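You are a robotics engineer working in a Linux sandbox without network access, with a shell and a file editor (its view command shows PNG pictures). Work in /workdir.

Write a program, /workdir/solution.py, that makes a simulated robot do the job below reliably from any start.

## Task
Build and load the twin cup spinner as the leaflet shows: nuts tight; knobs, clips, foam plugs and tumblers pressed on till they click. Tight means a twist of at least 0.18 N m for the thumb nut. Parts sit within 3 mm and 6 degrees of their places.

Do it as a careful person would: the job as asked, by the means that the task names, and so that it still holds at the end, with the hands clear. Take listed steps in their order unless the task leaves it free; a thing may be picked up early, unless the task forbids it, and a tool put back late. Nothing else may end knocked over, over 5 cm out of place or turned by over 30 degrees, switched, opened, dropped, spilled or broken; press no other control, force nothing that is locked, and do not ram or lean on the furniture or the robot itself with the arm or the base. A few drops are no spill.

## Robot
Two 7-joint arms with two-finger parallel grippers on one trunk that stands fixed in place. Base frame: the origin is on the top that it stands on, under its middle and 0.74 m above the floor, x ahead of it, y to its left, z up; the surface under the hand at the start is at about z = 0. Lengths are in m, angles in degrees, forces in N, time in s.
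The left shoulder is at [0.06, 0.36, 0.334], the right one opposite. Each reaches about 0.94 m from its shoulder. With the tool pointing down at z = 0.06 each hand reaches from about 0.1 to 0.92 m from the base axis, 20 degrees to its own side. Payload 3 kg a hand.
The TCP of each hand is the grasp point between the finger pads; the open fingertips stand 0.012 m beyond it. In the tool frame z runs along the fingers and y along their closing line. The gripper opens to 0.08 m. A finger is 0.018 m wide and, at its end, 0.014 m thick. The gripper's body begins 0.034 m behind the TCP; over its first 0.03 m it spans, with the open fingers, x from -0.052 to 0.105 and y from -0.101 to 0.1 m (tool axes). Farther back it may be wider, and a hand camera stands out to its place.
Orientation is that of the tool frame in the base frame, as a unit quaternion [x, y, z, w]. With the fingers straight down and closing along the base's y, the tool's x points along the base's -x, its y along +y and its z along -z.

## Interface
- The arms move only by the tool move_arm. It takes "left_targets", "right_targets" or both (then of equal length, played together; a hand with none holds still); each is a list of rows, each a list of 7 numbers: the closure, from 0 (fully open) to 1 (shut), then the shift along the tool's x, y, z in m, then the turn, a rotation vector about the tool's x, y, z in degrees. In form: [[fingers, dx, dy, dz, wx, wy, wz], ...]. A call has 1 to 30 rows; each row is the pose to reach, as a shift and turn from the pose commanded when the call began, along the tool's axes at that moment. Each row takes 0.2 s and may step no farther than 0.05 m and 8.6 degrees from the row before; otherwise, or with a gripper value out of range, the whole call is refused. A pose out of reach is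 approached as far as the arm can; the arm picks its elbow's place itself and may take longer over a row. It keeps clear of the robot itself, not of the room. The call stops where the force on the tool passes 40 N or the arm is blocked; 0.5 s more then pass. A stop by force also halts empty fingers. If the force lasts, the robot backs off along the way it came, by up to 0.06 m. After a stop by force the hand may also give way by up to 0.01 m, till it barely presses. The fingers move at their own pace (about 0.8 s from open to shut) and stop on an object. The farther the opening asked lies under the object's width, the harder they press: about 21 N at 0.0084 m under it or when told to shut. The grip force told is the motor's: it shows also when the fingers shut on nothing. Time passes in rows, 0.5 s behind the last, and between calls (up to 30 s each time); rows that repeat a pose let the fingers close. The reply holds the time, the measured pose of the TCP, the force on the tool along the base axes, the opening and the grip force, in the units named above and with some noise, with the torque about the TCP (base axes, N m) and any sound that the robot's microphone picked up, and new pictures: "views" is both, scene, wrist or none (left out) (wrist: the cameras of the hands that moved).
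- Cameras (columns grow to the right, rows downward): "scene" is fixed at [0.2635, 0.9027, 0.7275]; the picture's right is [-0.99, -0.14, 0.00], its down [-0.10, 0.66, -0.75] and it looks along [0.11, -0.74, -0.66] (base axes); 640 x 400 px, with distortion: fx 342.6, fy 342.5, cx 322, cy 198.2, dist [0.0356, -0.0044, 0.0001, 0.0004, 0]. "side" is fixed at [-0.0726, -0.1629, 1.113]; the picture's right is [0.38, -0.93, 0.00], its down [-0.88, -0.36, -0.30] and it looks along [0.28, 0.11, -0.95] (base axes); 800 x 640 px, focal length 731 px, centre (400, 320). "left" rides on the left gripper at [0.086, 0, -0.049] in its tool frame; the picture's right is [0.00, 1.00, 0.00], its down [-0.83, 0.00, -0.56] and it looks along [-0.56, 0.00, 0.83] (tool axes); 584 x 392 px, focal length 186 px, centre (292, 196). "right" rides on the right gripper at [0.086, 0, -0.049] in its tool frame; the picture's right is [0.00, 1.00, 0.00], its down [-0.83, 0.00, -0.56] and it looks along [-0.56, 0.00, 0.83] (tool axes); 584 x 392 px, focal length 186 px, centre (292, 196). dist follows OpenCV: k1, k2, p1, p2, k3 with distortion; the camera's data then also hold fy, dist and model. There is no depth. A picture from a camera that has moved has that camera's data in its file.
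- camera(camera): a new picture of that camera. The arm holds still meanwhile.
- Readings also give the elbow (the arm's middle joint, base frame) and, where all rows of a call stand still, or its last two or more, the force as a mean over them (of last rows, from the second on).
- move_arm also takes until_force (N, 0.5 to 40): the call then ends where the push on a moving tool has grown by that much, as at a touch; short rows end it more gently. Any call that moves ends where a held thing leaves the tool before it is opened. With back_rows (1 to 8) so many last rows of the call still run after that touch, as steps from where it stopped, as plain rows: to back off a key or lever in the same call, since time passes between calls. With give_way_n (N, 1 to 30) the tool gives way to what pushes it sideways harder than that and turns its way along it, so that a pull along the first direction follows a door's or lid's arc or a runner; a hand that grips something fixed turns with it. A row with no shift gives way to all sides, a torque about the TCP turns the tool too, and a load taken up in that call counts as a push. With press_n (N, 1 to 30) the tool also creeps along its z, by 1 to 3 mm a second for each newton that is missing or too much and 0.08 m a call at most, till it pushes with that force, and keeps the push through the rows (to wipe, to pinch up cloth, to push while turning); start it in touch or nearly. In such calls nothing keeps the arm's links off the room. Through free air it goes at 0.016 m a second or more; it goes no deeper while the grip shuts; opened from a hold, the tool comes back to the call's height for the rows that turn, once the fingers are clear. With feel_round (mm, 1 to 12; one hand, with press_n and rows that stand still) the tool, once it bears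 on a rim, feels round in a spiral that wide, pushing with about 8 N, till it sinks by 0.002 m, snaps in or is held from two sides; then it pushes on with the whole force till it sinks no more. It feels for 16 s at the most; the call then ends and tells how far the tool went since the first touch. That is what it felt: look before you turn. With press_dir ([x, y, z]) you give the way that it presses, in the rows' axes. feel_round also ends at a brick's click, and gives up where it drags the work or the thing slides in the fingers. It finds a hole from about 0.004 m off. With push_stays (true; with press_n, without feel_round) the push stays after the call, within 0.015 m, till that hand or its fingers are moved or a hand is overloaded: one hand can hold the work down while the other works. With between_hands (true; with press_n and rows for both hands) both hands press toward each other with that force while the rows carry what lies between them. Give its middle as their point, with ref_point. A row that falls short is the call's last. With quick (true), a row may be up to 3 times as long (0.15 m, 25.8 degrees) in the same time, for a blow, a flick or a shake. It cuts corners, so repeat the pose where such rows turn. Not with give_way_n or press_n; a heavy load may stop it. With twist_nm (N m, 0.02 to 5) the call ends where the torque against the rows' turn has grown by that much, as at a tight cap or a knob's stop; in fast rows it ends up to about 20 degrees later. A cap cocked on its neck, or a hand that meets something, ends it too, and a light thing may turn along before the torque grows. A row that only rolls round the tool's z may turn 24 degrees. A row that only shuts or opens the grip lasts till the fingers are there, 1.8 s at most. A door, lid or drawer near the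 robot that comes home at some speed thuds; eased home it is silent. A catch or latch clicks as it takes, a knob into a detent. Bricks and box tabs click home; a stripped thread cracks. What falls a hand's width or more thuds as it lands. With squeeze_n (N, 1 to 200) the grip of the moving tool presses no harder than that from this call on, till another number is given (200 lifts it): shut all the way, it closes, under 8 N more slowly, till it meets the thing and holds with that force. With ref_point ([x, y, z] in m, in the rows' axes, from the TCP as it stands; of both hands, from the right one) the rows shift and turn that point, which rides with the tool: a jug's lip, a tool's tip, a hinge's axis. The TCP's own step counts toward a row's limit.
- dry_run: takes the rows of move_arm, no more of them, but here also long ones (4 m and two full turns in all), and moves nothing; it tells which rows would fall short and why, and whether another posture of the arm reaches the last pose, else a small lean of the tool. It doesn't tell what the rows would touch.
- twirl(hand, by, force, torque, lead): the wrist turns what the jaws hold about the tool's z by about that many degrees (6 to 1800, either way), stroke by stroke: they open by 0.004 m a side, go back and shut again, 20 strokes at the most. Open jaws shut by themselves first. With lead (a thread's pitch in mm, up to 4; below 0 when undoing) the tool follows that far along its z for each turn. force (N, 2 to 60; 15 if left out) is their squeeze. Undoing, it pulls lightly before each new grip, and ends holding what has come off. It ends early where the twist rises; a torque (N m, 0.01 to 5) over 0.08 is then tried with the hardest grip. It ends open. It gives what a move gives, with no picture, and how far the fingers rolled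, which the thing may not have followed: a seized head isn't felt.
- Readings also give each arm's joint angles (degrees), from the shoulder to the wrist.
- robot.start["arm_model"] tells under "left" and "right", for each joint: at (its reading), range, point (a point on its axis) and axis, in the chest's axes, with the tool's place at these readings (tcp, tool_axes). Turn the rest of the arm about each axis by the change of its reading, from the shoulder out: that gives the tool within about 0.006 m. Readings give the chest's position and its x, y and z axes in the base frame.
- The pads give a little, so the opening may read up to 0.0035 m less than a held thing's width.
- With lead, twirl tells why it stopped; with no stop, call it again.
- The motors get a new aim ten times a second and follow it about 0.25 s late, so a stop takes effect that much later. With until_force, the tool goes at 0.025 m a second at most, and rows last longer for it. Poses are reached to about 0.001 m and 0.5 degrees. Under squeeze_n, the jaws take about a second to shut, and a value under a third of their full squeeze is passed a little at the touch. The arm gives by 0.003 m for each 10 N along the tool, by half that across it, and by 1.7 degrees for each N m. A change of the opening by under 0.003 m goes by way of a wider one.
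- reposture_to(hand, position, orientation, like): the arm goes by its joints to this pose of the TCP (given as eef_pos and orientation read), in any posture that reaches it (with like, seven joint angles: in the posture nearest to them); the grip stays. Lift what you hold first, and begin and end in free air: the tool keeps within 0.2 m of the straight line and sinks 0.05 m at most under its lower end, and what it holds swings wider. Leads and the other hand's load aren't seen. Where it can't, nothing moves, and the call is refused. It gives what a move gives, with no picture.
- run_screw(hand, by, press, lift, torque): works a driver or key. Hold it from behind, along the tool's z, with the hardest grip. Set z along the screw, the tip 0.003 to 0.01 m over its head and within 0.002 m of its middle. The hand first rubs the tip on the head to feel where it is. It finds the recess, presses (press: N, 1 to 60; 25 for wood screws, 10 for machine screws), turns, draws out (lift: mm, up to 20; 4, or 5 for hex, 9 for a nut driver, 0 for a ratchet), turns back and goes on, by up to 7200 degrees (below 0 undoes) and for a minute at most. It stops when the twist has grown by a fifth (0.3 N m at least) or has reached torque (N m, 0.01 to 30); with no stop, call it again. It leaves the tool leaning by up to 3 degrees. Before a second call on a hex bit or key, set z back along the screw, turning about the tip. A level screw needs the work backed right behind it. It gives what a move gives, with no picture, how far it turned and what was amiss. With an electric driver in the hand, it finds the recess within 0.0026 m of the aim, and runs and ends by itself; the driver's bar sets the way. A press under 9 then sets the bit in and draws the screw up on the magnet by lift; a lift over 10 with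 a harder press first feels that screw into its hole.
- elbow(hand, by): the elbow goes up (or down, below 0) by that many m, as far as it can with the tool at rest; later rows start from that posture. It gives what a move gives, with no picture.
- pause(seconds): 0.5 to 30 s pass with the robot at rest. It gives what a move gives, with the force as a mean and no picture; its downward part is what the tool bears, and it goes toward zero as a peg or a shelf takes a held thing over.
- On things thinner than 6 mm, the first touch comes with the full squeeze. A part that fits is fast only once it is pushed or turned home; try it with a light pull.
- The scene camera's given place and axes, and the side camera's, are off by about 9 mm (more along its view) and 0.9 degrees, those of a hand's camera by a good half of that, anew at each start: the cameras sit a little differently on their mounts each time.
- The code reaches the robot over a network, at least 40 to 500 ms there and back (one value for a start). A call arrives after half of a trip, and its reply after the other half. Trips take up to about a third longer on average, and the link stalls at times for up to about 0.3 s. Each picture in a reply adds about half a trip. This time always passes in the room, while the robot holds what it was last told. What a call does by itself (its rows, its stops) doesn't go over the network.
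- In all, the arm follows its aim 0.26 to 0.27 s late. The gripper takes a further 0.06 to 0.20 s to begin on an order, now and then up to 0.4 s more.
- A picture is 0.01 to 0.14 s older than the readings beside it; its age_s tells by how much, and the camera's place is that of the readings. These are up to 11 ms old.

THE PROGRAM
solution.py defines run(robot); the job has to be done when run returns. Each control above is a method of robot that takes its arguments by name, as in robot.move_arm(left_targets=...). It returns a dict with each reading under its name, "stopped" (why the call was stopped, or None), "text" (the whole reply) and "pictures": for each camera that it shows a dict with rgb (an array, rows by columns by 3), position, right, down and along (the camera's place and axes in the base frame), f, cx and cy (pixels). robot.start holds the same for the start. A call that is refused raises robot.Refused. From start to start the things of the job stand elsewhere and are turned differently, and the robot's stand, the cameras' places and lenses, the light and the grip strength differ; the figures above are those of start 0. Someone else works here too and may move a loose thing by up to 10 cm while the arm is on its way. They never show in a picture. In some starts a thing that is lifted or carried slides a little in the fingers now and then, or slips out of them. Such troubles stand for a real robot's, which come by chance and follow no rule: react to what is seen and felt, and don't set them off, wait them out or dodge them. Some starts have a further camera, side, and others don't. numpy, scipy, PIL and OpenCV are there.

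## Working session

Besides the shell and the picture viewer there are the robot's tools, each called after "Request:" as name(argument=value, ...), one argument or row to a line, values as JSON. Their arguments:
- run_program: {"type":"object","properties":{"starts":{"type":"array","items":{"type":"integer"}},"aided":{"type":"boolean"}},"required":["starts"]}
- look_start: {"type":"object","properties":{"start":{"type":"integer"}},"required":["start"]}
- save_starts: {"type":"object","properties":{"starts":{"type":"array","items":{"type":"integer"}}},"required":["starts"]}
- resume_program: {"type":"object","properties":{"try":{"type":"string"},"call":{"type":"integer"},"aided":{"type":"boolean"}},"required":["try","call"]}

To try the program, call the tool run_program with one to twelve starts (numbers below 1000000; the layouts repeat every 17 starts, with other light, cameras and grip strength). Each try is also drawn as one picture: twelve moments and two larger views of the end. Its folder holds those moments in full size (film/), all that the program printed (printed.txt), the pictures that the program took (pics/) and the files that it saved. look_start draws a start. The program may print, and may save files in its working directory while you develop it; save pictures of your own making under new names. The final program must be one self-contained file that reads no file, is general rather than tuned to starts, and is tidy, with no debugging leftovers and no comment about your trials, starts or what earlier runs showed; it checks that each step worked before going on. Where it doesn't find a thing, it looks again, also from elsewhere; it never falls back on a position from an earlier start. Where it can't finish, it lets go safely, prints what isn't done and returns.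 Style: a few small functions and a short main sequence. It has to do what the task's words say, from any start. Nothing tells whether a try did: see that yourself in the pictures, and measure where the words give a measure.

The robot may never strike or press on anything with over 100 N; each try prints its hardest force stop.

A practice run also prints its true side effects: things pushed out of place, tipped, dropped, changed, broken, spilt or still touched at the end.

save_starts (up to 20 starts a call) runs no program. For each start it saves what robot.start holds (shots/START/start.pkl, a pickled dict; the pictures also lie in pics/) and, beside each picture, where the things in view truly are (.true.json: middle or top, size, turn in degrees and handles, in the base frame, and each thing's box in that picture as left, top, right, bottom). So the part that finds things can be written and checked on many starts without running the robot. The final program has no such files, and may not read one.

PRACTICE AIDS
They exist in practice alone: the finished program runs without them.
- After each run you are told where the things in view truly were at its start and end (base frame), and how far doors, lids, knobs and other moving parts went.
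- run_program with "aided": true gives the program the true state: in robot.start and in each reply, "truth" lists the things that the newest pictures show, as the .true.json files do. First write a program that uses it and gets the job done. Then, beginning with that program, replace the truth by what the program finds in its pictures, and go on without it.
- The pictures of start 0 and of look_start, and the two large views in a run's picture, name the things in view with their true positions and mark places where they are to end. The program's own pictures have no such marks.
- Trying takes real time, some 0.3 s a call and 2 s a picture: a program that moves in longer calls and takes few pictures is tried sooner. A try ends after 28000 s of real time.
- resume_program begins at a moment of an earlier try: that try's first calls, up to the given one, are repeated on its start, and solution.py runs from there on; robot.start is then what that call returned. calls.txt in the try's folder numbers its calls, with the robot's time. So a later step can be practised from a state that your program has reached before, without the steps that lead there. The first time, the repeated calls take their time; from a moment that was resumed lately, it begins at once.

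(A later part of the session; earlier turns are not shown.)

```bash
cd /workdir && cat src/80_skills.py; cat dev/ed.py dev/lg.sh
```

```text
# ---------------------------------------------------------------- handling the parts

def misfit(part, first, second):
    """How far (mm) and by what angle two poses of a part differ; a round part's own turn doesn't count."""
    step = inv(first) @ second
    turn = np.degrees(np.arccos(min(step[2, 2], 1))) if part.kind.folds == ROUND else norm(turn_of(step))
    return np.array([norm(apply(step, part.shape.centre) - part.shape.centre), turn])


def others(cell, *but):
    return [part for part in cell.parts if part not in but and not part.astray]


def refit(thing, picture, hiders, play):
    """Fits a thing on the bench anew and returns the fit. A small change is taken up by half, a large one if it is plain."""
    before, trials = thing.pose, []
    for reaches, handicap in (((3, 2, 1.5), 0), ((9, 6, 4, 2.5, 1.5), 0.04)):
        trials.append((fit(thing, [picture], play, hiders, reaches) - handicap, thing.pose))
        thing.pose = before
    found, seen = max(trials, key=lambda trial: trial[0])
    if found > 0.25:
        after = raised(seen, (before - seen)[2, 3])
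        thing.pose = blend(before, after, 0.5 if (misfit(thing, before, after) < (2, 2)).all() else 1)
    return Thing(thing.name, thing.shape, seen)


def spot(cell, part, picture):
    """Fits a loose part anew, and marks it as astray if it doesn't show."""
    before, hiders = part.pose, others(cell, part)
    score = likeness(refit(part, picture, hiders, (8, 8, 0.7, 0, 0, 8)), [picture], hiders)
    if score is not None and score < 0.4 * part.kind.likeness:
        part.pose, part.astray = before, True
        raise Trouble(f'the {part.name} is not where it was')


def locate_plate(cell, picture):
    refit(cell.plate, picture, others(cell), (4, 4, 0.7, 0, 0, 2))


def imprint(picture, load):
    """The edges of a load that show plainly: their points in its own frame, and what to multiply the grain by."""
    seen = Thing(load.name, load.shape, load.pose)
    fit(seen, [picture], (1, 1, 1, 0, 0, 1), reaches=(4, 2))
    points, pixels, normals = picture.outline(seen.shape, seen.pose)
    pixels += picture.edge_offsets(pixels, normals, 2.5)[0][:, None] * normals
    local = apply(inv(picture.camera), points)
    local[:, :2] = (pixels - picture.middle) / picture.focal * local[:, 2:]
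    plain = np.flatnonzero((picture.sample(picture.grain, pixels) * facing(normals)).real > 0.4)
    plain = plain[::len(plain) // 120 + 1]
    return apply(inv(load.pose) @ picture.camera, local[plain]), facing(normals[plain])


def find_slide(arm, picture):
    """The slide in the fingers that best explains the picture; none unless one is plainly better than none."""
    points, facings = arm.imprint

    def match(slides):
        pixels = picture.project(apply(picture.tool @ slides @ arm.hold, points))
        return (picture.sample(picture.grain, pixels) * facings).real.sum(-1) / (len(points) + 5)

    steps = np.arange(-15, 16) * 0.8
    shifts = np.array([pose((x, 0, z + 3)) for x, z in itertools.product(steps, steps)])
    best = (match(np.eye(4)) + 0.15, np.eye(4))
    for pitch in np.arange(-18, 18.1, 0.75) if best[0] < 0.75 else ():
        scores = match(shifts @ pose(turn=pitch * Y)) - 0.008 * (norm(shifts[:, :3, 3], axis=1) + abs(pitch))
        best = max(best, (scores.max(), shifts[scores.argmax()] @ pose(turn=pitch * Y)), key=lambda entry: entry[0])
    return best[1]


def check_hold(arm, picture):
    """Follows the load if it has slid in the fingers."""
    if abs(arm.gap - arm.held_gap) > 4:
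        raise Trouble(f'the {arm.load.name} has left the fingers')
    arm.hold = find_slide(arm, picture) @ arm.hold
    arm.load.pose = picture.tool @ arm.hold


def approach(way):
    """Brings the hand to the start of a way."""
    way.arm.cell.attempt = way.path[3]
    way.arm.go(way.posture, way.path[0])


def descend(arm, tool):
    """Goes on gently toward the work, noting the way back."""
    arm.trail.append(arm.pose)
    if not arm.slide(tool, until_force=4):
        raise Trouble(f'the {arm.name} hand met something')


def back_out(arm):
    while arm.trail:
        arm.slide(arm.trail.pop())


def settle(arm, tool, direction):
    """Hops to and fro along a direction till the tool stands squarely on the line through this pose."""
    for _ in range(10):
        error = (tool - arm.pose)[:3, 3]
        along = error @ direction
        if norm(error - along * direction) < 0.5 and norm(turn_of(inv(arm.pose) @ tool)) < 0.5:
            return
        arm.checked(arm.play([pose((np.copysign(1.5, along) - along) * direction) @ tool]))


def push(arm, direction, force, seat, **options):
    """Presses along a direction till the tool sinks no more or is past its seat; tells whether a click was heard."""
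    clicked = False
    for _ in range(12):
        before = arm.pose
        rows = int(np.clip((seat - before)[:3, 3] @ direction / (0.4 * force), 0, 22)) + 6
        reply = arm.still(rows, press_n=force, press_dir=(direction @ before[:3, :3]).tolist(), **options)
        clicked |= bool(re.search('heard:.*(snap|click)', reply['text']))
        if reply['stopped'] or (arm.pose - before)[:3, 3] @ direction < 0.7 or (arm.pose - seat)[:3, 3] @ direction > 3:
            break
    return clicked


def take(cell, way):
    """Picks a part up, steering by what the hand's camera shows."""
    arm, part = way.arm, way.part
    part.pose = way.place
    arm.jaws(way.gap)
    approach(way)
    for height in (22, 0):
        spot(cell, part, look(arm))
        if (misfit(part, way.place, part.pose) > (6, 8)).any():
            raise Trouble(f'the {part.name} stands elsewhere')
        descend(arm, raised(part.pose @ way.grasp.tool, height))
    arm.checked(arm.jaws(0))
    if abs(arm.gap + 1 - way.grasp.width) > 3.5:
        arm.jaws(way.gap)
        part.astray = True
        raise Trouble(f'the fingers missed the {part.name}')
    slid = inv(arm.pose) @ part.pose @ way.grasp.tool
    arm.hold = pose(slid[:3, 3] * (1, 0, 1), turn_of(slid) * Y) @ inv(way.grasp.tool)
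    arm.load, arm.held_gap, arm.misses, arm.trail = part, arm.gap, 0, arm.trail[:1]
    picture = look(arm)
    part.pose = picture.tool @ arm.hold
    arm.imprint = imprint(picture, part)
    back_out(arm)


def bring(cell, way, place=None):
    """Carries the load to where it meets its place on the plate, or else on the bench; returns the tool's seat."""
    arm = way.arm
    approach(way)
    for height in (22, 0, None):
        picture = look(arm)
        check_hold(arm, picture)
        if place is not None:
            locate_plate(cell, picture)
        seat = (way.place if place is None else cell.plate.pose @ place) @ inv(arm.hold)
        if norm((seat - way.path[-1])[:3, 3]) > 8 or norm(turn_of(inv(seat) @ way.path[-1])) > 6:
            raise Trouble(f'the way for the {way.part.name} has changed')
        if height is not None:
            descend(arm, raised(pose(way.entry) @ seat, height))
    return seat


def release(arm, gap):
    arm.checked(arm.jaws(gap))
    arm.load.pose, arm.load = arm.pose @ arm.hold, None


def set_down(cell, way):
    """Puts the load on the bench."""
    push(way.arm, -Z, 4, bring(cell, way))
    release(way.arm, way.gap)
    way.part.pose = way.place
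    back_out(way.arm)


def press_home(arm, kind, direction, seat):
    """Presses the load in, lightly at first and feeling round if it bears on a rim, till it sits at its depth."""
    clicked = push(arm, direction, 4, seat)
    for force, options in ((kind.force, {}), (kind.force, {'feel_round': 4}), (2 * kind.force, {})):
        if (seat - arm.pose)[:3, 3] @ direction > -3:
            clicked |= push(arm, direction, force, seat, **options)
        if abs((seat - arm.pose)[:3, 3] @ direction) < (4 if clicked else 1.8) and clicked >= kind.clicks:
            return
    arm.misses += 1
    raise Trouble(f'the {arm.load.name} did not go home')


def mount(cell, way):
    """Presses the load into its place on the plate and lets go once it sits there."""
    arm, part, direction = way.arm, way.part, -unit(way.entry)
    place = inv(cell.plate.pose) @ way.place
    seat = bring(cell, way, place)
    settle(arm, pose(way.entry) @ seat, direction)
    arm.trail.append(arm.pose)
    press_home(arm, part.kind, direction, seat)
    release(arm, way.gap)
    part.place, part.pose = place, cell.plate.pose @ place
    cell.plate.riders.append(part)
    back_out(arm)


def seated(cell, part, picture):
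    """Whether a picture shows a part in its place on the plate."""
    locate_plate(cell, picture)
    seen, hiders = Thing(part.name, part.shape, part.pose), others(cell, part)
    fit(seen, [picture], (2, 2, 2, 2, 2, 2), hiders, (4, 3, 2))
    plain = (likeness(seen, [picture], hiders) or 0) > 0.5 * part.kind.likeness
    return plain and (misfit(part, part.pose, seen.pose) < (3, 5)).all()


def confirm(cell, part):
    """Returns a fitted part once it is seen in its place, if need be from elsewhere."""
    if seated(cell, part, look(min(cell.arms, key=lambda arm: norm(arm.pose[:3, 3] - part.centre)))):
        return part
    if any(seated(cell, part, picture) for picture in views(cell.arms, part.centre * (1, 1, 0), AROUND, 3)):
        return part
    cell.plate.riders.remove(part)
    part.place, part.astray = None, True
    raise Trouble(f'the {part.name} is not in its place')


def wind(start, sweep, step):
    """Tool poses that turn clockwise about the upright through the TCP."""
    return between(start, turn_about(start[:3, 3], -sweep * Z) @ start, 25, step)


def regrip(arm, start, gap):
    """Opens, swings back to the start of a stroke and shuts on the nut."""
    if arm.gap < gap - 2:
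        arm.jaws(gap)
    back = between(arm.pose, start, 25, 8.3)
    arm.checked(arm.play(back + [start], [arm.closure] * len(back) + [0.8]))
    if not 22 < arm.gap < 28:
        raise Trouble('the fingers missed the nut')


def stroke(arm, start, sweep, gap):
    """Turns the nut on and lets go; tells whether it began to bind."""
    turns = wind(start, sweep, 8.3)
    reply = arm.play(turns + turns[-1:], [arm.closure] * len(turns) + [1 - gap / OPEN], start, twist_nm=0.7 * TIGHT)
    if 'torque grew' in (reply['stopped'] or ''):
        return True
    arm.checked(reply)
    return False


def cinch(arm, start, sweep):
    """Turns the nut on in small steps; tells whether the wrist felt the twist asked for."""
    turns = [start] + wind(start, min(sweep, 40), 4.5)
    return any(arm.checked(arm.play([after], start=before)) and arm.read('torque')[2] > TIGHT
               for before, after in zip(turns, turns[1:]))


def tighten(cell, nut):
    """Runs a nut down its stud, stroke by stroke, till it is tight; now and then the arm takes up its posture anew."""
    way, sweep = plan_strokes(cell, nut, pose(-NUT_TRAVEL * Z) @ nut.pose)
    arm, grip, binds = way.arm, inv(cell.plate.pose) @ way.place @ way.grasp.tool, False
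    for count in range(int(600 * NUT_TRAVEL / sweep)):
        if count % 12 == 0:
            arm.jaws(way.gap)
            back_out(arm)
            approach(way)
            locate_plate(cell, look(arm))
            start = cell.plate.pose @ grip
            descend(arm, start)
        regrip(arm, start, way.gap)
        if binds and cinch(arm, start, sweep):
            nut.place, nut.pose = pose(-NUT_TRAVEL * Z) @ nut.place, way.place
            return
        binds = not binds and stroke(arm, start, sweep, way.gap)
    raise Trouble('the nut does not get tight')


def hand_space():
    """Points in the plate's frame that hand and wrist take up in the usual grasps, grasp by grasp."""
    points = np.vstack([hand_points(40)[::9], cylinder(58, (-250, -130)).skin(45)])
    tools = [pose((x, lane, z), lane / 60 * yaw * Z) @ pose(turn=tilt * Y) @ axes_pose(0 * Z, -np.sign(tilt) * X, -Z)
             for lane in (-60, 60) for x, z, tilt, yaw in ((-170, 30, -36, 25), (-170, 30, -36, -10), (-170, 30, -36, -45),
                                                          (-15, 62, 15, 0), (100, 26, 15, 0), (230, 68, 45, 0))]
    return apply(np.array(tools), points)


def drag_options(cell, origin):
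    """Drags by an end stud that leave the hands more room and the plate near its first pose, the best first."""
    fixed = [thing for thing in cell.obstacles(cell.plate, *cell.parts) if thing.name != 'bench']
    staying = [part for part in cell.parts if part.name not in ('motor', 'bridge', 'nut')]
    space, rim, options = hand_space(), PLATE.solids[0].outline(15)[0], []

    def want(place):
        points = apply(place, space)
        lacks = np.r_[25 - clearance(points, fixed), 8 - clearance(points[[0, 1, 2, 6, 7, 8]], staying)]
        return (np.maximum(lacks, 0) ** 2).sum() / 20

    now = want(cell.plate.pose)
    for stud, dx, dy in itertools.product(STUDS[:2], range(-36, 37, 18), range(-72, 73, 12)) if now > 35 else ():
        shift = np.array([dx, dy, 0.0])
        turn = np.degrees(np.cross(stud, shift) / (DRAG_LEVER ** 2 + stud @ stud))
        place = cell.plate.pose @ pose(shift) @ turn_about(stud, turn)
        near = (misfit(cell.plate, origin, place) < (42, 17)).all()
        if near and clearance(apply(place, rim)[None], cell.standing(cell.plate))[0] > 5:
            options.append((want(place) + norm(shift) / 4 + 35, stud, place))
    return [option[1:] for option in sorted(options, key=lambda option: option[0]) if option[0] < now]


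def drag_plate(cell, way, stud, goal):
    """Eases one end of the plate off the bench by a stud, swings it over and finds the plate anew."""
    arm = way.arm
    arm.jaws(way.gap)
    approach(way)
    locate_plate(cell, look(arm))
    descend(arm, cell.plate.pose @ way.grasp.tool)
    arm.checked(arm.jaws(0))
    before = arm.pose
    if arm.gap > 3:
        arm.play(between(before, raised(before, 7), 4, 2) + between(raised(before, 7), raised(goal @ way.grasp.tool, 7), 5, 2)[:24])
        arm.play([raised(arm.pose, -7)], until_force=8)
    arm.jaws(way.gap)
    motion = arm.pose @ inv(before)
    motion = pose((arm.pose - before)[:3, 3] * (1, 1, 0)) @ turn_about(before[:3, 3], turn_of(motion) * Z)
    cell.plate.pose, arm.trail = motion @ cell.plate.pose, [motion @ arm.trail[0]]
    back_out(arm)
    picture = look(arm)
    trials = [Thing('plate', PLATE, cell.plate.pose @ turn_about(stud, turn * Z)) for turn in np.arange(-10, 10, 0.5)]
    cell.plate.pose = max(trials, key=lambda plate: likeness(plate, [picture], others(cell)) or 0).pose
    locate_plate(cell, picture)


def make_room(cell, origin):
    """Slides the bare plate a little, held by a stud, if it lies too near a base or the leaflet."""
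    for _ in range(2):
        for stud, goal in drag_options(cell, origin)[:12]:
            holds = [grasp for closing in (X, Y) for rise, pitches in ((23, (-15, 0, 15)), (25, (-30, 30)))
                     for grasp in grasps([stud + rise * Z], 6, closing, pitches)]
            way = plan_move(cell, *(Site(cell, cell.plate, holds, place) for place in (cell.plate.pose, goal)))[1]
            if way:
                drag_plate(cell, way, stud, goal)
                break

def sub(f, a, b, n=1):
    f = '/workdir/' + (f if '/' in f else __import__('glob').glob('/workdir/src/%s*' % f)[0][9:]); s = open(f).read()
    assert s.count(a) >= 1, (f, a)
    open(f, 'w').write(s.replace(a, b) if n == 0 else s.replace(a, b, n))
def block(f, start, end, new):
    f = '/workdir/' + (f if '/' in f else __import__('glob').glob('/workdir/src/%s*' % f)[0][9:]); s = open(f).read()
    i = s.index(start); j = s.index(end, i) if end else len(s)
    open(f, 'w').write(s[:i] + new + s[j:])
#!/bin/bash
# lg.sh run from to [grep -v pattern]
awk -v a=$2 -v b=$3 '{n=$1+0; if (n==0) n=last; last=n; if (n>=a && n<=b) print}' /workdir/runs/$1/log.txt | grep -v -E "${4:-^$}" | sed -E 's/ +/ /g; s/\[ /[/g; s/ \]/]/g; s/(\[[-0-9.]+ [0-9.]+ F[0-9]+\]){12}(\[.*\])((\[[-0-9.]+ [0-9.]+ F[0-9]+\]){6})/...\3/' | cut -c1-${W:-190}
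```

```bash
cd /workdir; ls runs | tail -30; cat dev/sh.py dev/off.py dev/p1.py dev/pf.py /tmp/q.py; ls start0 start0/pics
```

```text
025_start18
025_start20
025_start21
025_start27
026_start18
027_start18
028_start18
029_start21
029_start26
029_start27
029_start33
030_start26
031_start26
032_start21
033_start34
033_start35
033_start36
033_start39
033_start42
033_start48
034_start34
034_start35
034_start36
034_start38
034_start39
034_start42
034_start43
034_start45
034_start48
034_start50
"""sh.py run mode calls... : pictures with the load (mode l), a named part, or all (a) drawn"""
exec(open('/workdir/dev/off.py').read())
P,arms,L=run_looks(sys.argv[1]); mode=sys.argv[2]; ims=[]
for c in map(int,sys.argv[3:]):
    c=min(L,key=lambda k:abs(k-c)); l=L[c]; p=P[c]; parts=parts_of(l)
    for q in parts:
        if q.held: q.pose=p.tool@l['hold']
    if mode=='l' and l['load']: im=draw(p,[q for q in parts if q.held],crop=70,size=400)
    elif mode in 'rl': im=(255*(p.rgb/255.)**.75).astype('u1')
    elif mode=='a': im=draw(p,[q for q in parts if not q.astray]+[Thing('p',PLATE,l['plate'])],1.4)
    else: im=draw(p,[min([q for q in parts if mode in q.name],key=lambda q:norm(q.centre-p.tool[:3,3]))],crop=90,size=400)
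    im=np.ascontiguousarray(im); cv2.putText(im,'%d %s'%(c,l['arm'][0]),(3,14),0,.5,(255,255,0),1); ims.append(im)
mont(ims,'/workdir/v/a.png',dict(r=3,a=2).get(mode,4))
"""offline helpers"""
import sys,glob,pickle,time,os
sys.path.insert(0,'/workdir/dev')
for f in sorted(glob.glob('/workdir/src/*.py')): exec(compile(open(f).read(),f,'exec'))
exec(open('/workdir/dev/fake.py').read())
import sv
from mont import mont
np.set_printoptions(precision=2,suppress=True,linewidth=170)
class Stub:
    def __init__(s,name): s.name=name; s.mount=CAMERA
def old_survey(k,cal=True):
    d=sv.load(k); arms={h:Stub(h) for h in('left','right')}; pics=[]
    for p in d['pics']:
        a=arms[p['hand']]; a.pose=p['tool']; a.gap=p['gap']; P=Picture(a,p); P.tag=p['tag']; pics.append(P)
    if cal and os.path.exists('/workdir/dev/cal.pkl'):
        c=pickle.load(open('/workdir/dev/cal.pkl','rb'))[k]
        for h in arms: arms[h].mount=c[h]
        d['plate']=c['plate']
    return d,arms,pics
SH={'spinner base plate':PLATE,'support bridge':BRIDGE,'spinner motor':MOTOR,'bearing saddle':SADDLE,'drip tray':TRAY,'pink collar arm':ARMS['pink'],'green collar arm':ARMS['green'],'speed knob':KNOB,'keeper clip':CLIP,'pink foam plug':PLUGS['pink'],'black skinny tumbler':TUMBLERS['black']}
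def true_things(truth):
    out=[]
    for t in truth:
        n=t['name']; x,y,z=1000*np.array(t['centre']); yaw=t['yaw']
        if 'collar' in n: yaw+=90 if 'pink' in n else -90
        out.append(Thing(n,SH[n],pose((x,y,27 if 'collar' in n else 0),yaw*Z)))
    return out
def yaw_of(T): return np.degrees(np.arctan2(T[1,0],T[0,0]))
def draw(P,things,k=1,crop=None,hiders=(),size=300):
    uv=np.vstack([P.outline(t.shape,t.pose,hiders)[1] for t in things]); im=(255*(P.rgb/255.)**.75).astype('u1')
    if crop is not None:
        c=(uv.min(0)+uv.max(0))/2; k=size/((uv.max(0)-uv.min(0)).max()+crop); o=size/2-k*c; sz=(size,size)
    else: o=np.array([k/2-.5]*2); sz=(int(584*k),int(392*k))
    im=cv2.warpAffine(im,np.array([[k,0,o[0]],[0,k,o[1]]]),sz,flags=cv2.INTER_CUBIC)
    for p in (uv*k+o).round().astype(int): cv2.circle(im,(int(p[0]),int(p[1])),0,(0,255,255),-1)
    return im
NAMES=dict(gplug='green plug',pplug='pink plug',btum='black tumbler',wtum='white tumbler',garm='green arm',parm='pink arm')
WALL={17:(-527,732),18:(-529,732),20:(-828,733),23:(-978,686),24:(-528,734),25:(-927,735),28:(-827,734),31:(-880,683),33:(-828,733)}
def offline_cell(k):
    r=Fake(k%17); cell=Cell(r); F=pickle.load(open(f'/workdir/dev/found{k}.pkl','rb'))
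    side,back=WALL.get(k,(-1028,733)); cell.plate.pose=F[0][1]
    cell.room=dict(leaflet=Thing('leaflet',LEAFLET_STAND,F[1][1]),back=Thing('wall',Shape(Solid((back+10,2000),2000,(0,2000))),pose()),side=Thing('wall',Shape(Solid(2000,(-2000,side-10),(0,2000))),pose()))
    cell.parts=[Part(NAMES.get(n,n)) for n,p in F[2:]]
    for q,(n,p) in zip(cell.parts,F[2:]): q.pose=p; q.astray=False
    if k==28: [p for p in cell.parts if p.name=='saddle'][1].pose=pose((570,39,0),-66*Z)
    A=[p for p in cell.parts if 'arm' in p.name]; R=A[0].pose.copy(); R[:3,3]=(A[0].pose[:3,3]+A[1].pose[:3,3])/2*(1,1,0); cell.room['rack']=Thing('rack',RACK,R)
    cell.choose_homes()
    for a in cell.arms: r.put(a.name,a.home)
    cell.reading=r.state
    return cell
def tilt(T): return int(np.degrees(np.arccos(np.clip(-T[2,2],-1,1)))+.5)*(1 if T[2,0]>0 else -1)
from PIL import Image
def run_looks(run):
    """pictures of a run, with stubs for arms"""
    L=pickle.load(open(f'/workdir/runs/{run}/looks.pkl','rb')); arms={h:Stub(h) for h in('left','right')}; out={}
    F=[f[:-4] for f in sorted(glob.glob(f'/workdir/runs/{run}/pics/*.png'),key=lambda f:int(os.path.basename(f).split('_')[0])) if not os.path.basename(f).startswith('000') and re.search('left|right',f[-10:])]
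    if len(F)!=len(L): print('pics',len(F),'looks',len(L))
    for l,f in zip(L[::-1],F[::-1]) if len(F)>len(L) else zip(L,F):
        assert f.endswith(l['arm']),(f,l['arm'],l['call']); out[l['call']]=(l,f)
    class Lazy(dict):
        def __missing__(s,c):
            l,f=out[c]; j=json.load(open(f+'.json')); a=arms[l['arm']]; a.pose=l['tool']; a.gap=l['gap']
            j=dict(j); j['rgb']=np.array(Image.open(f+'.png').convert('RGB')); P=Picture(a,j); P.j=j; P.l=l; P.call=c; s[c]=P; return P
    for c,(l,f) in out.items(): arms[l['arm']].mount=l['mount']
    return Lazy(),arms,{c:v[0] for c,v in out.items()}
def mnt(a): return np.r_[(inv(CAMERA)@a.mount)[:3,3],turn_of(inv(CAMERA)@a.mount)]
def parts_of(l):
    out=[]
    for n,p,placed,astray,held in l['parts']:
        q=Part(n); q.pose=p; q.astray=astray; q.held=held; q.place=np.eye(4) if placed else None; out.append(q)
    return out
class R0:
    class Refused(Exception): pass
def state_cell(run,name,layout):
    st=pickle.load(open(f'/workdir/runs/{run}/state_{name}.pkl','rb')); r=Fake(layout); r.start={**r.start,**st['start']}; r.state=dict(r.start); r.L={h:Linkage(r.start,h) for h in('left','right')}
    cell=Cell(r); cell.plate.pose=st['plate']; shapes=dict(wall=Shape(Solid((8,2000),2000,(0,2000))),leaflet=LEAFLET_STAND,rack=RACK)
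    cell.room={k:Thing(n,shapes[n],p) for k,(n,p) in st['room'].items()}; cell.parts=[Part(p[0]) for p in st['parts']]
    for p,(_,*v) in zip(cell.parts,st['parts']): p.pose,p.place,p.astray=v
    cell.plate.riders=[p for p in cell.parts if p.place is not None]
    for a,v in zip(cell.arms,st['arms']): a.mount,a.home,a.closure=v[:3]; r.put(a.name,v[3] if len(v)>3 else a.home)
    cell.reading=r.state
    return cell
exec(open('/workdir/dev/off.py').read())
for k in eval(sys.argv[1]):
    cell=offline_cell(k); t0=time.time(); out=[]
    def drag_plate(cell,way,stud,goal): out.append('DRAG %s %d'%((goal-cell.plate.pose)[:2,3].round(),yaw_of(goal)-yaw_of(cell.plate.pose))); cell.plate.pose=goal
    if len(sys.argv)<3: make_room(cell,cell.plate.pose)
    fixed=[t for t in cell.obstacles(cell.plate,*cell.parts) if t.name!='bench']; staying=[p for p in cell.parts if p.name not in('motor','bridge','nut')]
    if len(sys.argv)>2: sp=apply(cell.plate.pose,hand_space()); print(clearance(sp,fixed).round(),clearance(sp[[0,1,2,6,7,8]],staying).round())
    for name,place in leaflet_steps():
        goal=cell.plate.pose@place; entry=cell.plate.pose[:3,:3]@KINDS[name].entry; n=name.split()[-1][:3]
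        for _ in range(4):
            try: a,b,final=plan_pick(cell,name,goal,entry)
            except Trouble: out.append(n+' NONE'); p=[p for p in cell.parts if p.name==name and p.place is None][0]; break
            p=a.part; p.pose=b.place; out.append('%s %s%d %d/%d%s'%(p.name.split()[-1][:3],a.arm.name[0],a.cost+b.cost,tilt(a.path[0]),tilt(b.path[0]),'' if final else ' REL'))
            if final: break
        else: out.append(n+' NONE4'); p=[p for p in cell.parts if p.name==name and p.place is None][0]
        p.pose=goal; p.place=place
        if name=='nut':
            try: w,s=plan_strokes(cell,p,pose(-6.7*Z)@goal); out[-1]+=' s%d %s%d %d'%(s,w.arm.name[0],w.cost,tilt(w.path[0]))
            except Trouble: out[-1]+=' NOSTROKE'
    print(k,round(time.time()-t0),'|'.join(out),flush=True)
import sys,re
for l in sys.stdin:
    P=l.strip().split('|'); print(P[0],[p for p in P[1:] if 'NO' in p or 'REL' in p or re.search(r's(15|30)|[lr](1[6-9]|[23]\d)\d',p)] if len(P)>5 else '')
exec(open('/workdir/dev/off.py').read())
run=sys.argv[1]; L={l['call']:l for l in pickle.load(open(f'/workdir/runs/{run}/looks.pkl','rb'))}; cell=state_cell(run,sys.argv[2],int(run.split('start')[1])%17)
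for c in L:
    if int(sys.argv[3])<=c<=int(sys.argv[4]):
        l=L[c]; a=[a for a in cell.arms if a.name==l['arm']][0]; q=l['q'][None]; H=apply(l['tool'],hand_points(l['gap']))
        near=min((clearance(H[None],[t])[0],t.name) for t in cell.obstacles() if t.name not in('nut','plate','bench'))
        tools,b,r=a.balls(q); fold=(cdist(H,b[0,:7])-r[:7]).min(); wr=(cdist(b[0,-9:],b[0,:5])-r[:5]-r[-9:,None]).min(); body=min((clearance(b[:,4:],[t],r[4:])[0],t.name) for t in cell.obstacles())
        print(c,l['arm'],l['q'].round(),'slack %.0f'%a.slack(q)[0],'hand %.0f %s'%near,'body %.0f %s'%body,'fold %.0f %.0f'%(fold,wr),l['tool'][:3,3].round())
print(a.low,a.high)
start0:
pics

start0/pics:
000_left.json
000_left.png
000_right.json
000_right.png
000_scene.json
000_scene.png
000_side.json
000_side.png
```

View /workdir/start0/pics/000_side.png

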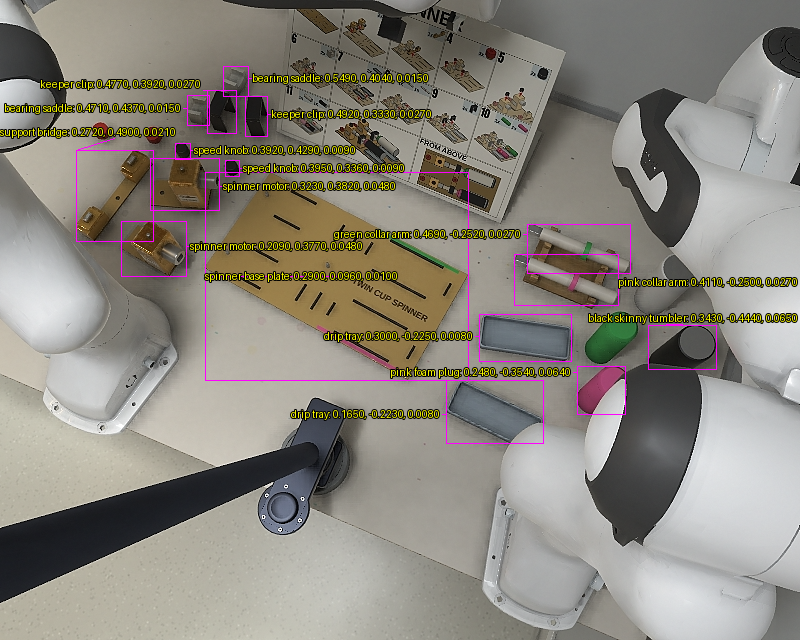

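```bash
cd /workdir && for s in 34 38 39 42 45; do echo "--- $s"; a=$(grep -n '== step 13' runs/034_start$s/log.txt | head -1 | cut -d: -f2 | cut -d' ' -f1); W=150 dev/lg.sh 034_start$s $a $((a+75)) 'plate|spot|<' | head -32; done
```

```text
--- 34
937 1977 seated True tray [0.3 -0.7 -1.5/0.3] [1.7 0.5] 0.94 true[-0.3 -0.2 0.0]
937 1977 == step 13 install green arm cpu 119
937 1977 take green arm left cost 24 tilt 0 gap 46 width 30 at [14.5 0. 0.]
946 1996 taken gap 29.1 grip 25.9 F [1.2 0.4 -0.8] slid [1.2 0. -1.]
946 1996 mount green arm left cost 59 tilt 0 gap 37 width 30 at [14.5 0. 0.]
948 2000 hold 105 0.68 gap 29.1 true[-0.1 0.6 -0.2]
950 2004 hold 105 0.77 gap 29.1 true[0.1 0.2 0.5]
952 2007 hold 105 0.78 gap 29.1 true[0.4 0.4 -0.2]
956 2020 push 4 left 20.8 side [-0. -0.8 0.1] F [3.1 -0.1 2.5] T [-1. -0. 3.] 
957 2024 push 6 left 20.6 side [-0. -0.7 -0.1] F [5.4 -0.2 1.8] T [-3. 2. 14.] 
961 2075 ~ move_arm stopped in row 8 (left hand): it sank and bears again, or is held from two sides; the commanded pose is now th
961 2090 push 6 {'feel_round': 4} left -11.2 side [-0. -13. -14.3] F [0.8 -0.9 0.3] T [-5. 1. 3.] 
961 2090 PRINT Trying again: the green arm did not go home
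964 2094 seek green arm [380.7 124.4 82.1]
996 2143 PRINT Trying again: the green arm is lost
996 2143 seek green arm [380.7 124.4 82.1]
--- 38
809 1604 seated True tray [0.1 -0.2 -0.7/0.1] [0.8 0.6] 0.96 true[0.5 -0.0 -0.0]
809 1604 == step 13 install green arm cpu 123
809 1604 take green arm right cost -3 tilt 0 gap 38 width 22 at [76. 0. 0.]
818 1620 taken gap 20.8 grip 38.0 F [-0.1 -0.3 -0.2] slid [1. 0. -1.]
818 1620 mount green arm right cost 51 tilt 0 gap 29 width 22 at [76. 0. 0.]
820 1622 hold 78 0.73 gap 20.8 true[0.3 -0.3 -1.2]
822 1626 hold 78 0.79 gap 20.8 true[0.6 -0.2 -0.1]
824 1628 hold 78 0.83 gap 20.8 true[0.5 0.3 -0.5]
826 1639 push 4 left 21.5 side [0. -0.1 -0.6] F [3.8 1.3 -0.6] T [-2. 4. -18.] 
838 1672 push 6 left 1.0 side [0. -0.1 -0.6] F [4.9 1.4 0.4] T [-8. -14. -18.] 
842 1676 mounted
843 1676 seated True green arm [0.4 -1.4 0.7/-0.3] [1.6 1.6] 0.82 true[0.3 -1.6 0.0]
843 1676 == step 14 install pink arm cpu 127
843 1676 take pink arm right cost 50 tilt 15 gap 46 width 30 at [14.5 0. 0.]
853 1695 taken gap 28.9 grip 37.9 F [0. 0.2 -0.1] slid [-0.2 0. 0.]
853 1695 mount pink arm right cost 162 tilt 15 gap 37 width 30 at [14.5 0. 0.]
857 1702 hold 92 0.74 gap 28.9 true[-0.3 -0.0 -0.0]
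859 1706 hold 92 0.74 gap 28.9 true[-0.3 -0.2 -0.0]
861 1709 hold 92 0.78 gap 28.9 true[-0.2 -0.0 -0.7]
864 1720 push 4 left 21.1 side [-0. -0.3 0.5] F [5.7 1.2 2.7] T [-1. 1. -8.] 
865 1723 push 6 left 21.0 side [-0. -0.4 0.5] F [5.1 0.9 2.] T [-1. -3. -5.] 
866 1723 ~ move_arm stopped in row 14 (right hand): it sank and bears again, or is held from two sides; the commanded pose is now 
866 1734 push 6 {'feel_round': 4} left -0.1 side [-0. -1.1 -1.7] F [0.9 -0.5 0.1] T [2. 2. -1.] 
870 1738 mounted
871 1738 seated True pink arm [-0.6 -0.2 0.0/-0.7] [0.6 1.3] 0.77 true[-0.8 -0.9 0.0]
871 1738 == step 15 install clip cpu 131
871 1738 take clip right cost 35 tilt 30 gap 53 width 46 at [0. 0. 44.]
881 1757 taken gap 45.7 grip 37.7 F [-0.3 -0.2 -0.3] slid [-0.3 0. -0.5]
881 1757 mount clip right cost 41 tilt 30 gap 53 width 46 at [0. 0. 44.]
883 1759 hold 65 0.80 gap 45.7 true[0.0 -1.7 0.3]
--- 39
724 1535 seated True tray [0.5 -0.5 -2.2/0.4] [2.3 0.8] 0.88 true[-0.3 0.2 0.0]
724 1535 == step 13 install green arm cpu 120
724 1535 take green arm right cost 5 tilt 15 gap 38 width 22 at [76. 0. 0.]
734 1552 taken gap 20.5 grip 41.9 F [-0.4 0.7 -1.1] slid [-1.5 0. 0.]
734 1552 mount green arm right cost 22 tilt 15 gap 29 width 22 at [76. 0. 0.]
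736 1555 hold 90 0.73 gap 20.5 true[0.8 0.3 -0.4]
738 1559 hold 90 0.69 gap 20.5 true[0.2 0.0 -0.2]
740 1561 hold 90 0.77 gap 20.5 true[0.5 0.6 -0.7]
744 1573 push 4 left 20.4 side [0. 0.4 0.1] F [4. 0.5 1.2] T [-4. 15. -7.] 
745 1576 push 6 left 20.3 side [0. 0.5 -0.] F [6.9 -0.3 -0.4] T [-6. 12. 2.] 
746 1593 push 6 {'feel_round': 4} left 20.1 side [-0. -0.6 -2.6] F [4.7 -0.7 -0.3] T [-0. -2. 1.] 
747 1596 push 12 left 20.0 side [-0. -0.7 -3.] F [14.1 -1.9 -0.4] T [-6. -7. 13.] 
747 1596 PRINT Trying again: the green arm did not go home
751 1601 mount green arm right cost 86 tilt 15 gap 28 width 21 at [74.5 0. 0.4]
753 1602 hold 90 0.69 gap 20.4 true[0.6 -0.3 -0.4]
755 1606 hold 90 0.61 gap 20.4 true[0.2 -0.6 -0.3]
757 1609 hold 90 0.73 gap 20.4 true[0.4 -0.9 -0.5]
760 1620 push 4 left 20.3 side [0. 0. -0.1] F [3.8 0.2 -0.3] T [2. 11. 0.] 
761 1624 push 6 left 20.2 side [-0. -0.1 -0.3] F [6.2 0.3 -0.5] T [-5. 5. 2.] 
762 1641 push 6 {'feel_round': 4} left 19.7 side [0. 0.9 -2.4] F [4.9 1.9 -0.9] T [1. -6. -15.] 
763 1643 push 12 left 19.7 side [0. 0.6 -2.7] F [11. 1.1 -0.1] T [-6. -4. -6.] 
763 1643 PRINT Trying again: the green arm did not go home
767 1647 set_down green arm right cost 12 tilt 15 gap 28 width 21 at [74.5 0. 0.4] [210. -690. 27.]
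769 1650 hold 90 0.46 gap 20.4 true[1.2 -0.2 -0.5]
771 1656 hold 90 0.43 gap 20.4 true[1.7 0.5 -0.8]
773 1659 hold 90 0.37 gap 20.4 true[1.7 -0.2 -0.5]
774 1663 push 4 left -4.2 side [-0.3 -0. 0.] F [0.2 0.3 0.1] T [3. -1. 2.] 
777 1667 take green arm right cost 5 tilt 45 gap 38 width 22 at [70. 0. 0.]
786 1681 taken gap 20.7 grip 41.8 F [0.2 -0.1 -0.8] slid [-0. 0. 1.1]
786 1681 mount green arm right cost 47 tilt 45 gap 29 width 22 at [70. 0. 0.]
788 1684 hold 77 0.66 gap 20.7 true[1.4 3.5 -13.1]
790 1688 hold 77 0.59 gap 20.7 true[1.5 2.7 -13.1]
--- 42
729 1605 seated True tray [0.1 -1.0 -1.4/0.1] [1.9 1.9] 0.88 true[0.1 0.2 0.0]
729 1605 == step 13 install green arm cpu 126
729 1605 take green arm right cost -2 tilt 0 gap 38 width 22 at [76. 0. 0.]
741 1627 taken gap 20.3 grip 42.0 F [-0.5 1. -1.3] slid [-0.4 0. 1.4]
741 1627 mount green arm right cost 41 tilt 0 gap 29 width 22 at [76. 0. 0.]
744 1632 hold 81 0.61 gap 20.3 true[-0.5 0.2 -0.0]
746 1636 hold 81 0.74 gap 20.3 true[-0.2 0.4 0.0]
748 1638 hold 81 0.76 gap 20.3 true[0.4 0.6 0.2]
751 1650 push 4 left 21.9 side [-0. -0.1 -0.6] F [4.4 1.8 0.1] T [-2. 10. -24.] 
752 1653 push 6 left 21.8 side [-0. -0. -0.7] F [4.8 1.9 -0.2] T [-3. 7. -22.] 
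754 1687 push 6 {'feel_round': 4} left 20.4 side [-0. -1. -2.4] F [5.6 0.1 0.9] T [1. 14. 1.] 
755 1690 push 12 left 20.3 side [-0. -1. -2.7] F [13. -0.3 1.5] T [-3. 22. 4.] 
755 1690 PRINT Trying again: the green arm did not go home
759 1694 mount green arm right cost 108 tilt 0 gap 28 width 21 at [75.6 0. 1.4]
761 1695 hold 81 0.57 gap 20.4 true[-0.1 2.6 3.7]
761 1695 PRINT slid green arm [-4. 0. 3.] 0.0 was 0.29
763 1700 hold 81 0.63 gap 20.4 true[0.4 2.7 2.4]
765 1702 hold 81 0.65 gap 20.4 true[0.4 2.6 2.8]
767 1710 push 4 left 25.7 side [0. -0.2 -0.3] F [3.6 0.3 -0.8] T [0. -6. -5.] 
768 1713 push 6 left 25.7 side [0. -0.7 -0.3] F [6.1 -0.4 -0.4] T [-1. -4. 1.] 
771 1764 push 6 {'feel_round': 4} left 22.7 side [0. -0.7 -0.5] F [6.4 -0.8 -0.8] T [1. -7. 16.] 
772 1767 push 12 left 22.7 side [0. -0.6 -0.4] F [11. -1.2 0.] T [4. -1. 13.] 
772 1767 PRINT Trying again: the green arm did not go home
775 1770 set_down green arm right cost 42 tilt 0 gap 28 width 21 at [71.6 0. 4.4] [270. -630. 27.]
778 1776 hold 81 0.59 gap 20.4 true[-1.9 -1.4 2.6]
778 1776 PRINT slid green arm [-2.4 0. 0.6] 0.8 was 0.40
780 1782 hold 81 0.65 gap 20.4 true[-1.6 -2.0 2.7]
782 1784 hold 81 0.71 gap 20.4 true[-2.4 -1.8 2.7]
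783 1787 push 4 left -4.0 side [-0.3 -0.5 0.] F [0.2 0.1 -0.5] T [1. 3. 1.] 
786 1791 take green arm right cost 20 tilt 45 gap 38 width 22 at [70. 0. 0.]
795 1808 taken gap 20.6 grip 41.9 F [-0.2 -0.7 -0.3] slid [-0. 0. -0.3]
795 1808 mount green arm right cost 35 tilt 45 gap 29 width 22 at [70. 0. 0.]
--- 45
719 1555 seated True tray [-0.3 -0.0 -2.2/0.2] [2.2 0.4] 0.94 true[-0.4 -0.0 0.0]
719 1555 == step 13 install green arm cpu 123
719 1555 take green arm right cost 3 tilt 15 gap 38 width 22 at [76. 0. 0.]
729 1573 taken gap 20.6 grip 33.1 F [-0.4 0.6 0.5] slid [0.2 0. 0.2]
729 1573 mount green arm right cost 20 tilt 15 gap 29 width 22 at [76. 0. 0.]
731 1575 hold 82 0.72 gap 20.6 true[0.3 0.9 0.2]
733 1579 hold 82 0.83 gap 20.6 true[-0.2 0.4 -0.3]
735 1582 hold 82 0.81 gap 20.6 true[-0.4 0.5 -0.3]
737 1592 push 4 left 21.0 side [-0. -0.3 -0.5] F [3.7 -0. -0.3] T [-6. 12. -1.] 
738 1596 push 6 left 21.0 side [-0. -0.1 -0.5] F [8.4 -0.3 1.] T [-4. 8. -1.] 
750 1798 push 6 {'feel_round': 4} left 7.2 side [-0. -3.5 -2.] F [5.6 -2.6 0.6] T [-4. 2. 37.] 
751 1800 push 12 left 6.9 side [-0. -3.7 -2.2] F [12.5 -3.2 -0.4] T [-5. -5. 44.] 
751 1800 PRINT Trying again: the green arm did not go home
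755 1804 mount green arm right cost 85 tilt 15 gap 28 width 21 at [76.2 0. 0.1]
757 1806 hold 82 0.60 gap 20.7 true[-0.9 -0.8 -0.3]
757 1806 PRINT slid green arm [-12. 0. -6.6] -2.3 was 0.25
757 1806 PRINT Trying again: the way for the green arm has changed
757 1806 mount green arm right cost 130 tilt 17 gap 28 width 21 at [62.8 0. -2.7]
759 1809 hold 82 0.59 gap 20.7 true[-0.9 -0.5 -0.5]
761 1814 hold 82 0.71 gap 20.7 true[-0.6 -0.1 -0.4]
763 1816 hold 82 0.69 gap 20.7 true[-0.5 -0.5 -0.6]
766 1828 push 4 left 22.2 side [0. 0.3 0.] F [4.3 1.3 -0.6] T [2. -0. 4.] 
767 1831 push 6 left 22.2 side [0. 0.1 0.] F [5.8 0.2 -2.] T [0. 2. 3.] 
769 1865 push 6 {'feel_round': 4} left 20.7 side [0. 0.6 -0.2] F [4.3 0.9 0.] T [2. 9. -11.] 
770 1868 push 12 left 20.7 side [0. 0.8 0.] F [14.3 0.2 -1.1] T [-0. -4. 4.] 
770 1868 PRINT Trying again: the green arm did not go home
774 1872 set_down green arm right cost 83 tilt 17 gap 28 width 21 at [62.8 0. -2.7] [570. 120. 27.]
777 1878 hold 82 0.55 gap 20.6 true[-0.0 -1.1 0.1]
777 1878 PRINT slid green arm [-2.4 0. 0.6] 1.5 was 0.35
779 1881 hold 82 0.60 gap 20.6 true[0.2 -1.3 0.5]
781 1883 hold 82 0.64 gap 20.6 true[-0.5 -1.3 0.5]
782 1886 push 4 left -9.0 side [-1.1 -0.3 0.] F [-0.6 0.2 -0.5] T [1. 4. -1.] 
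```

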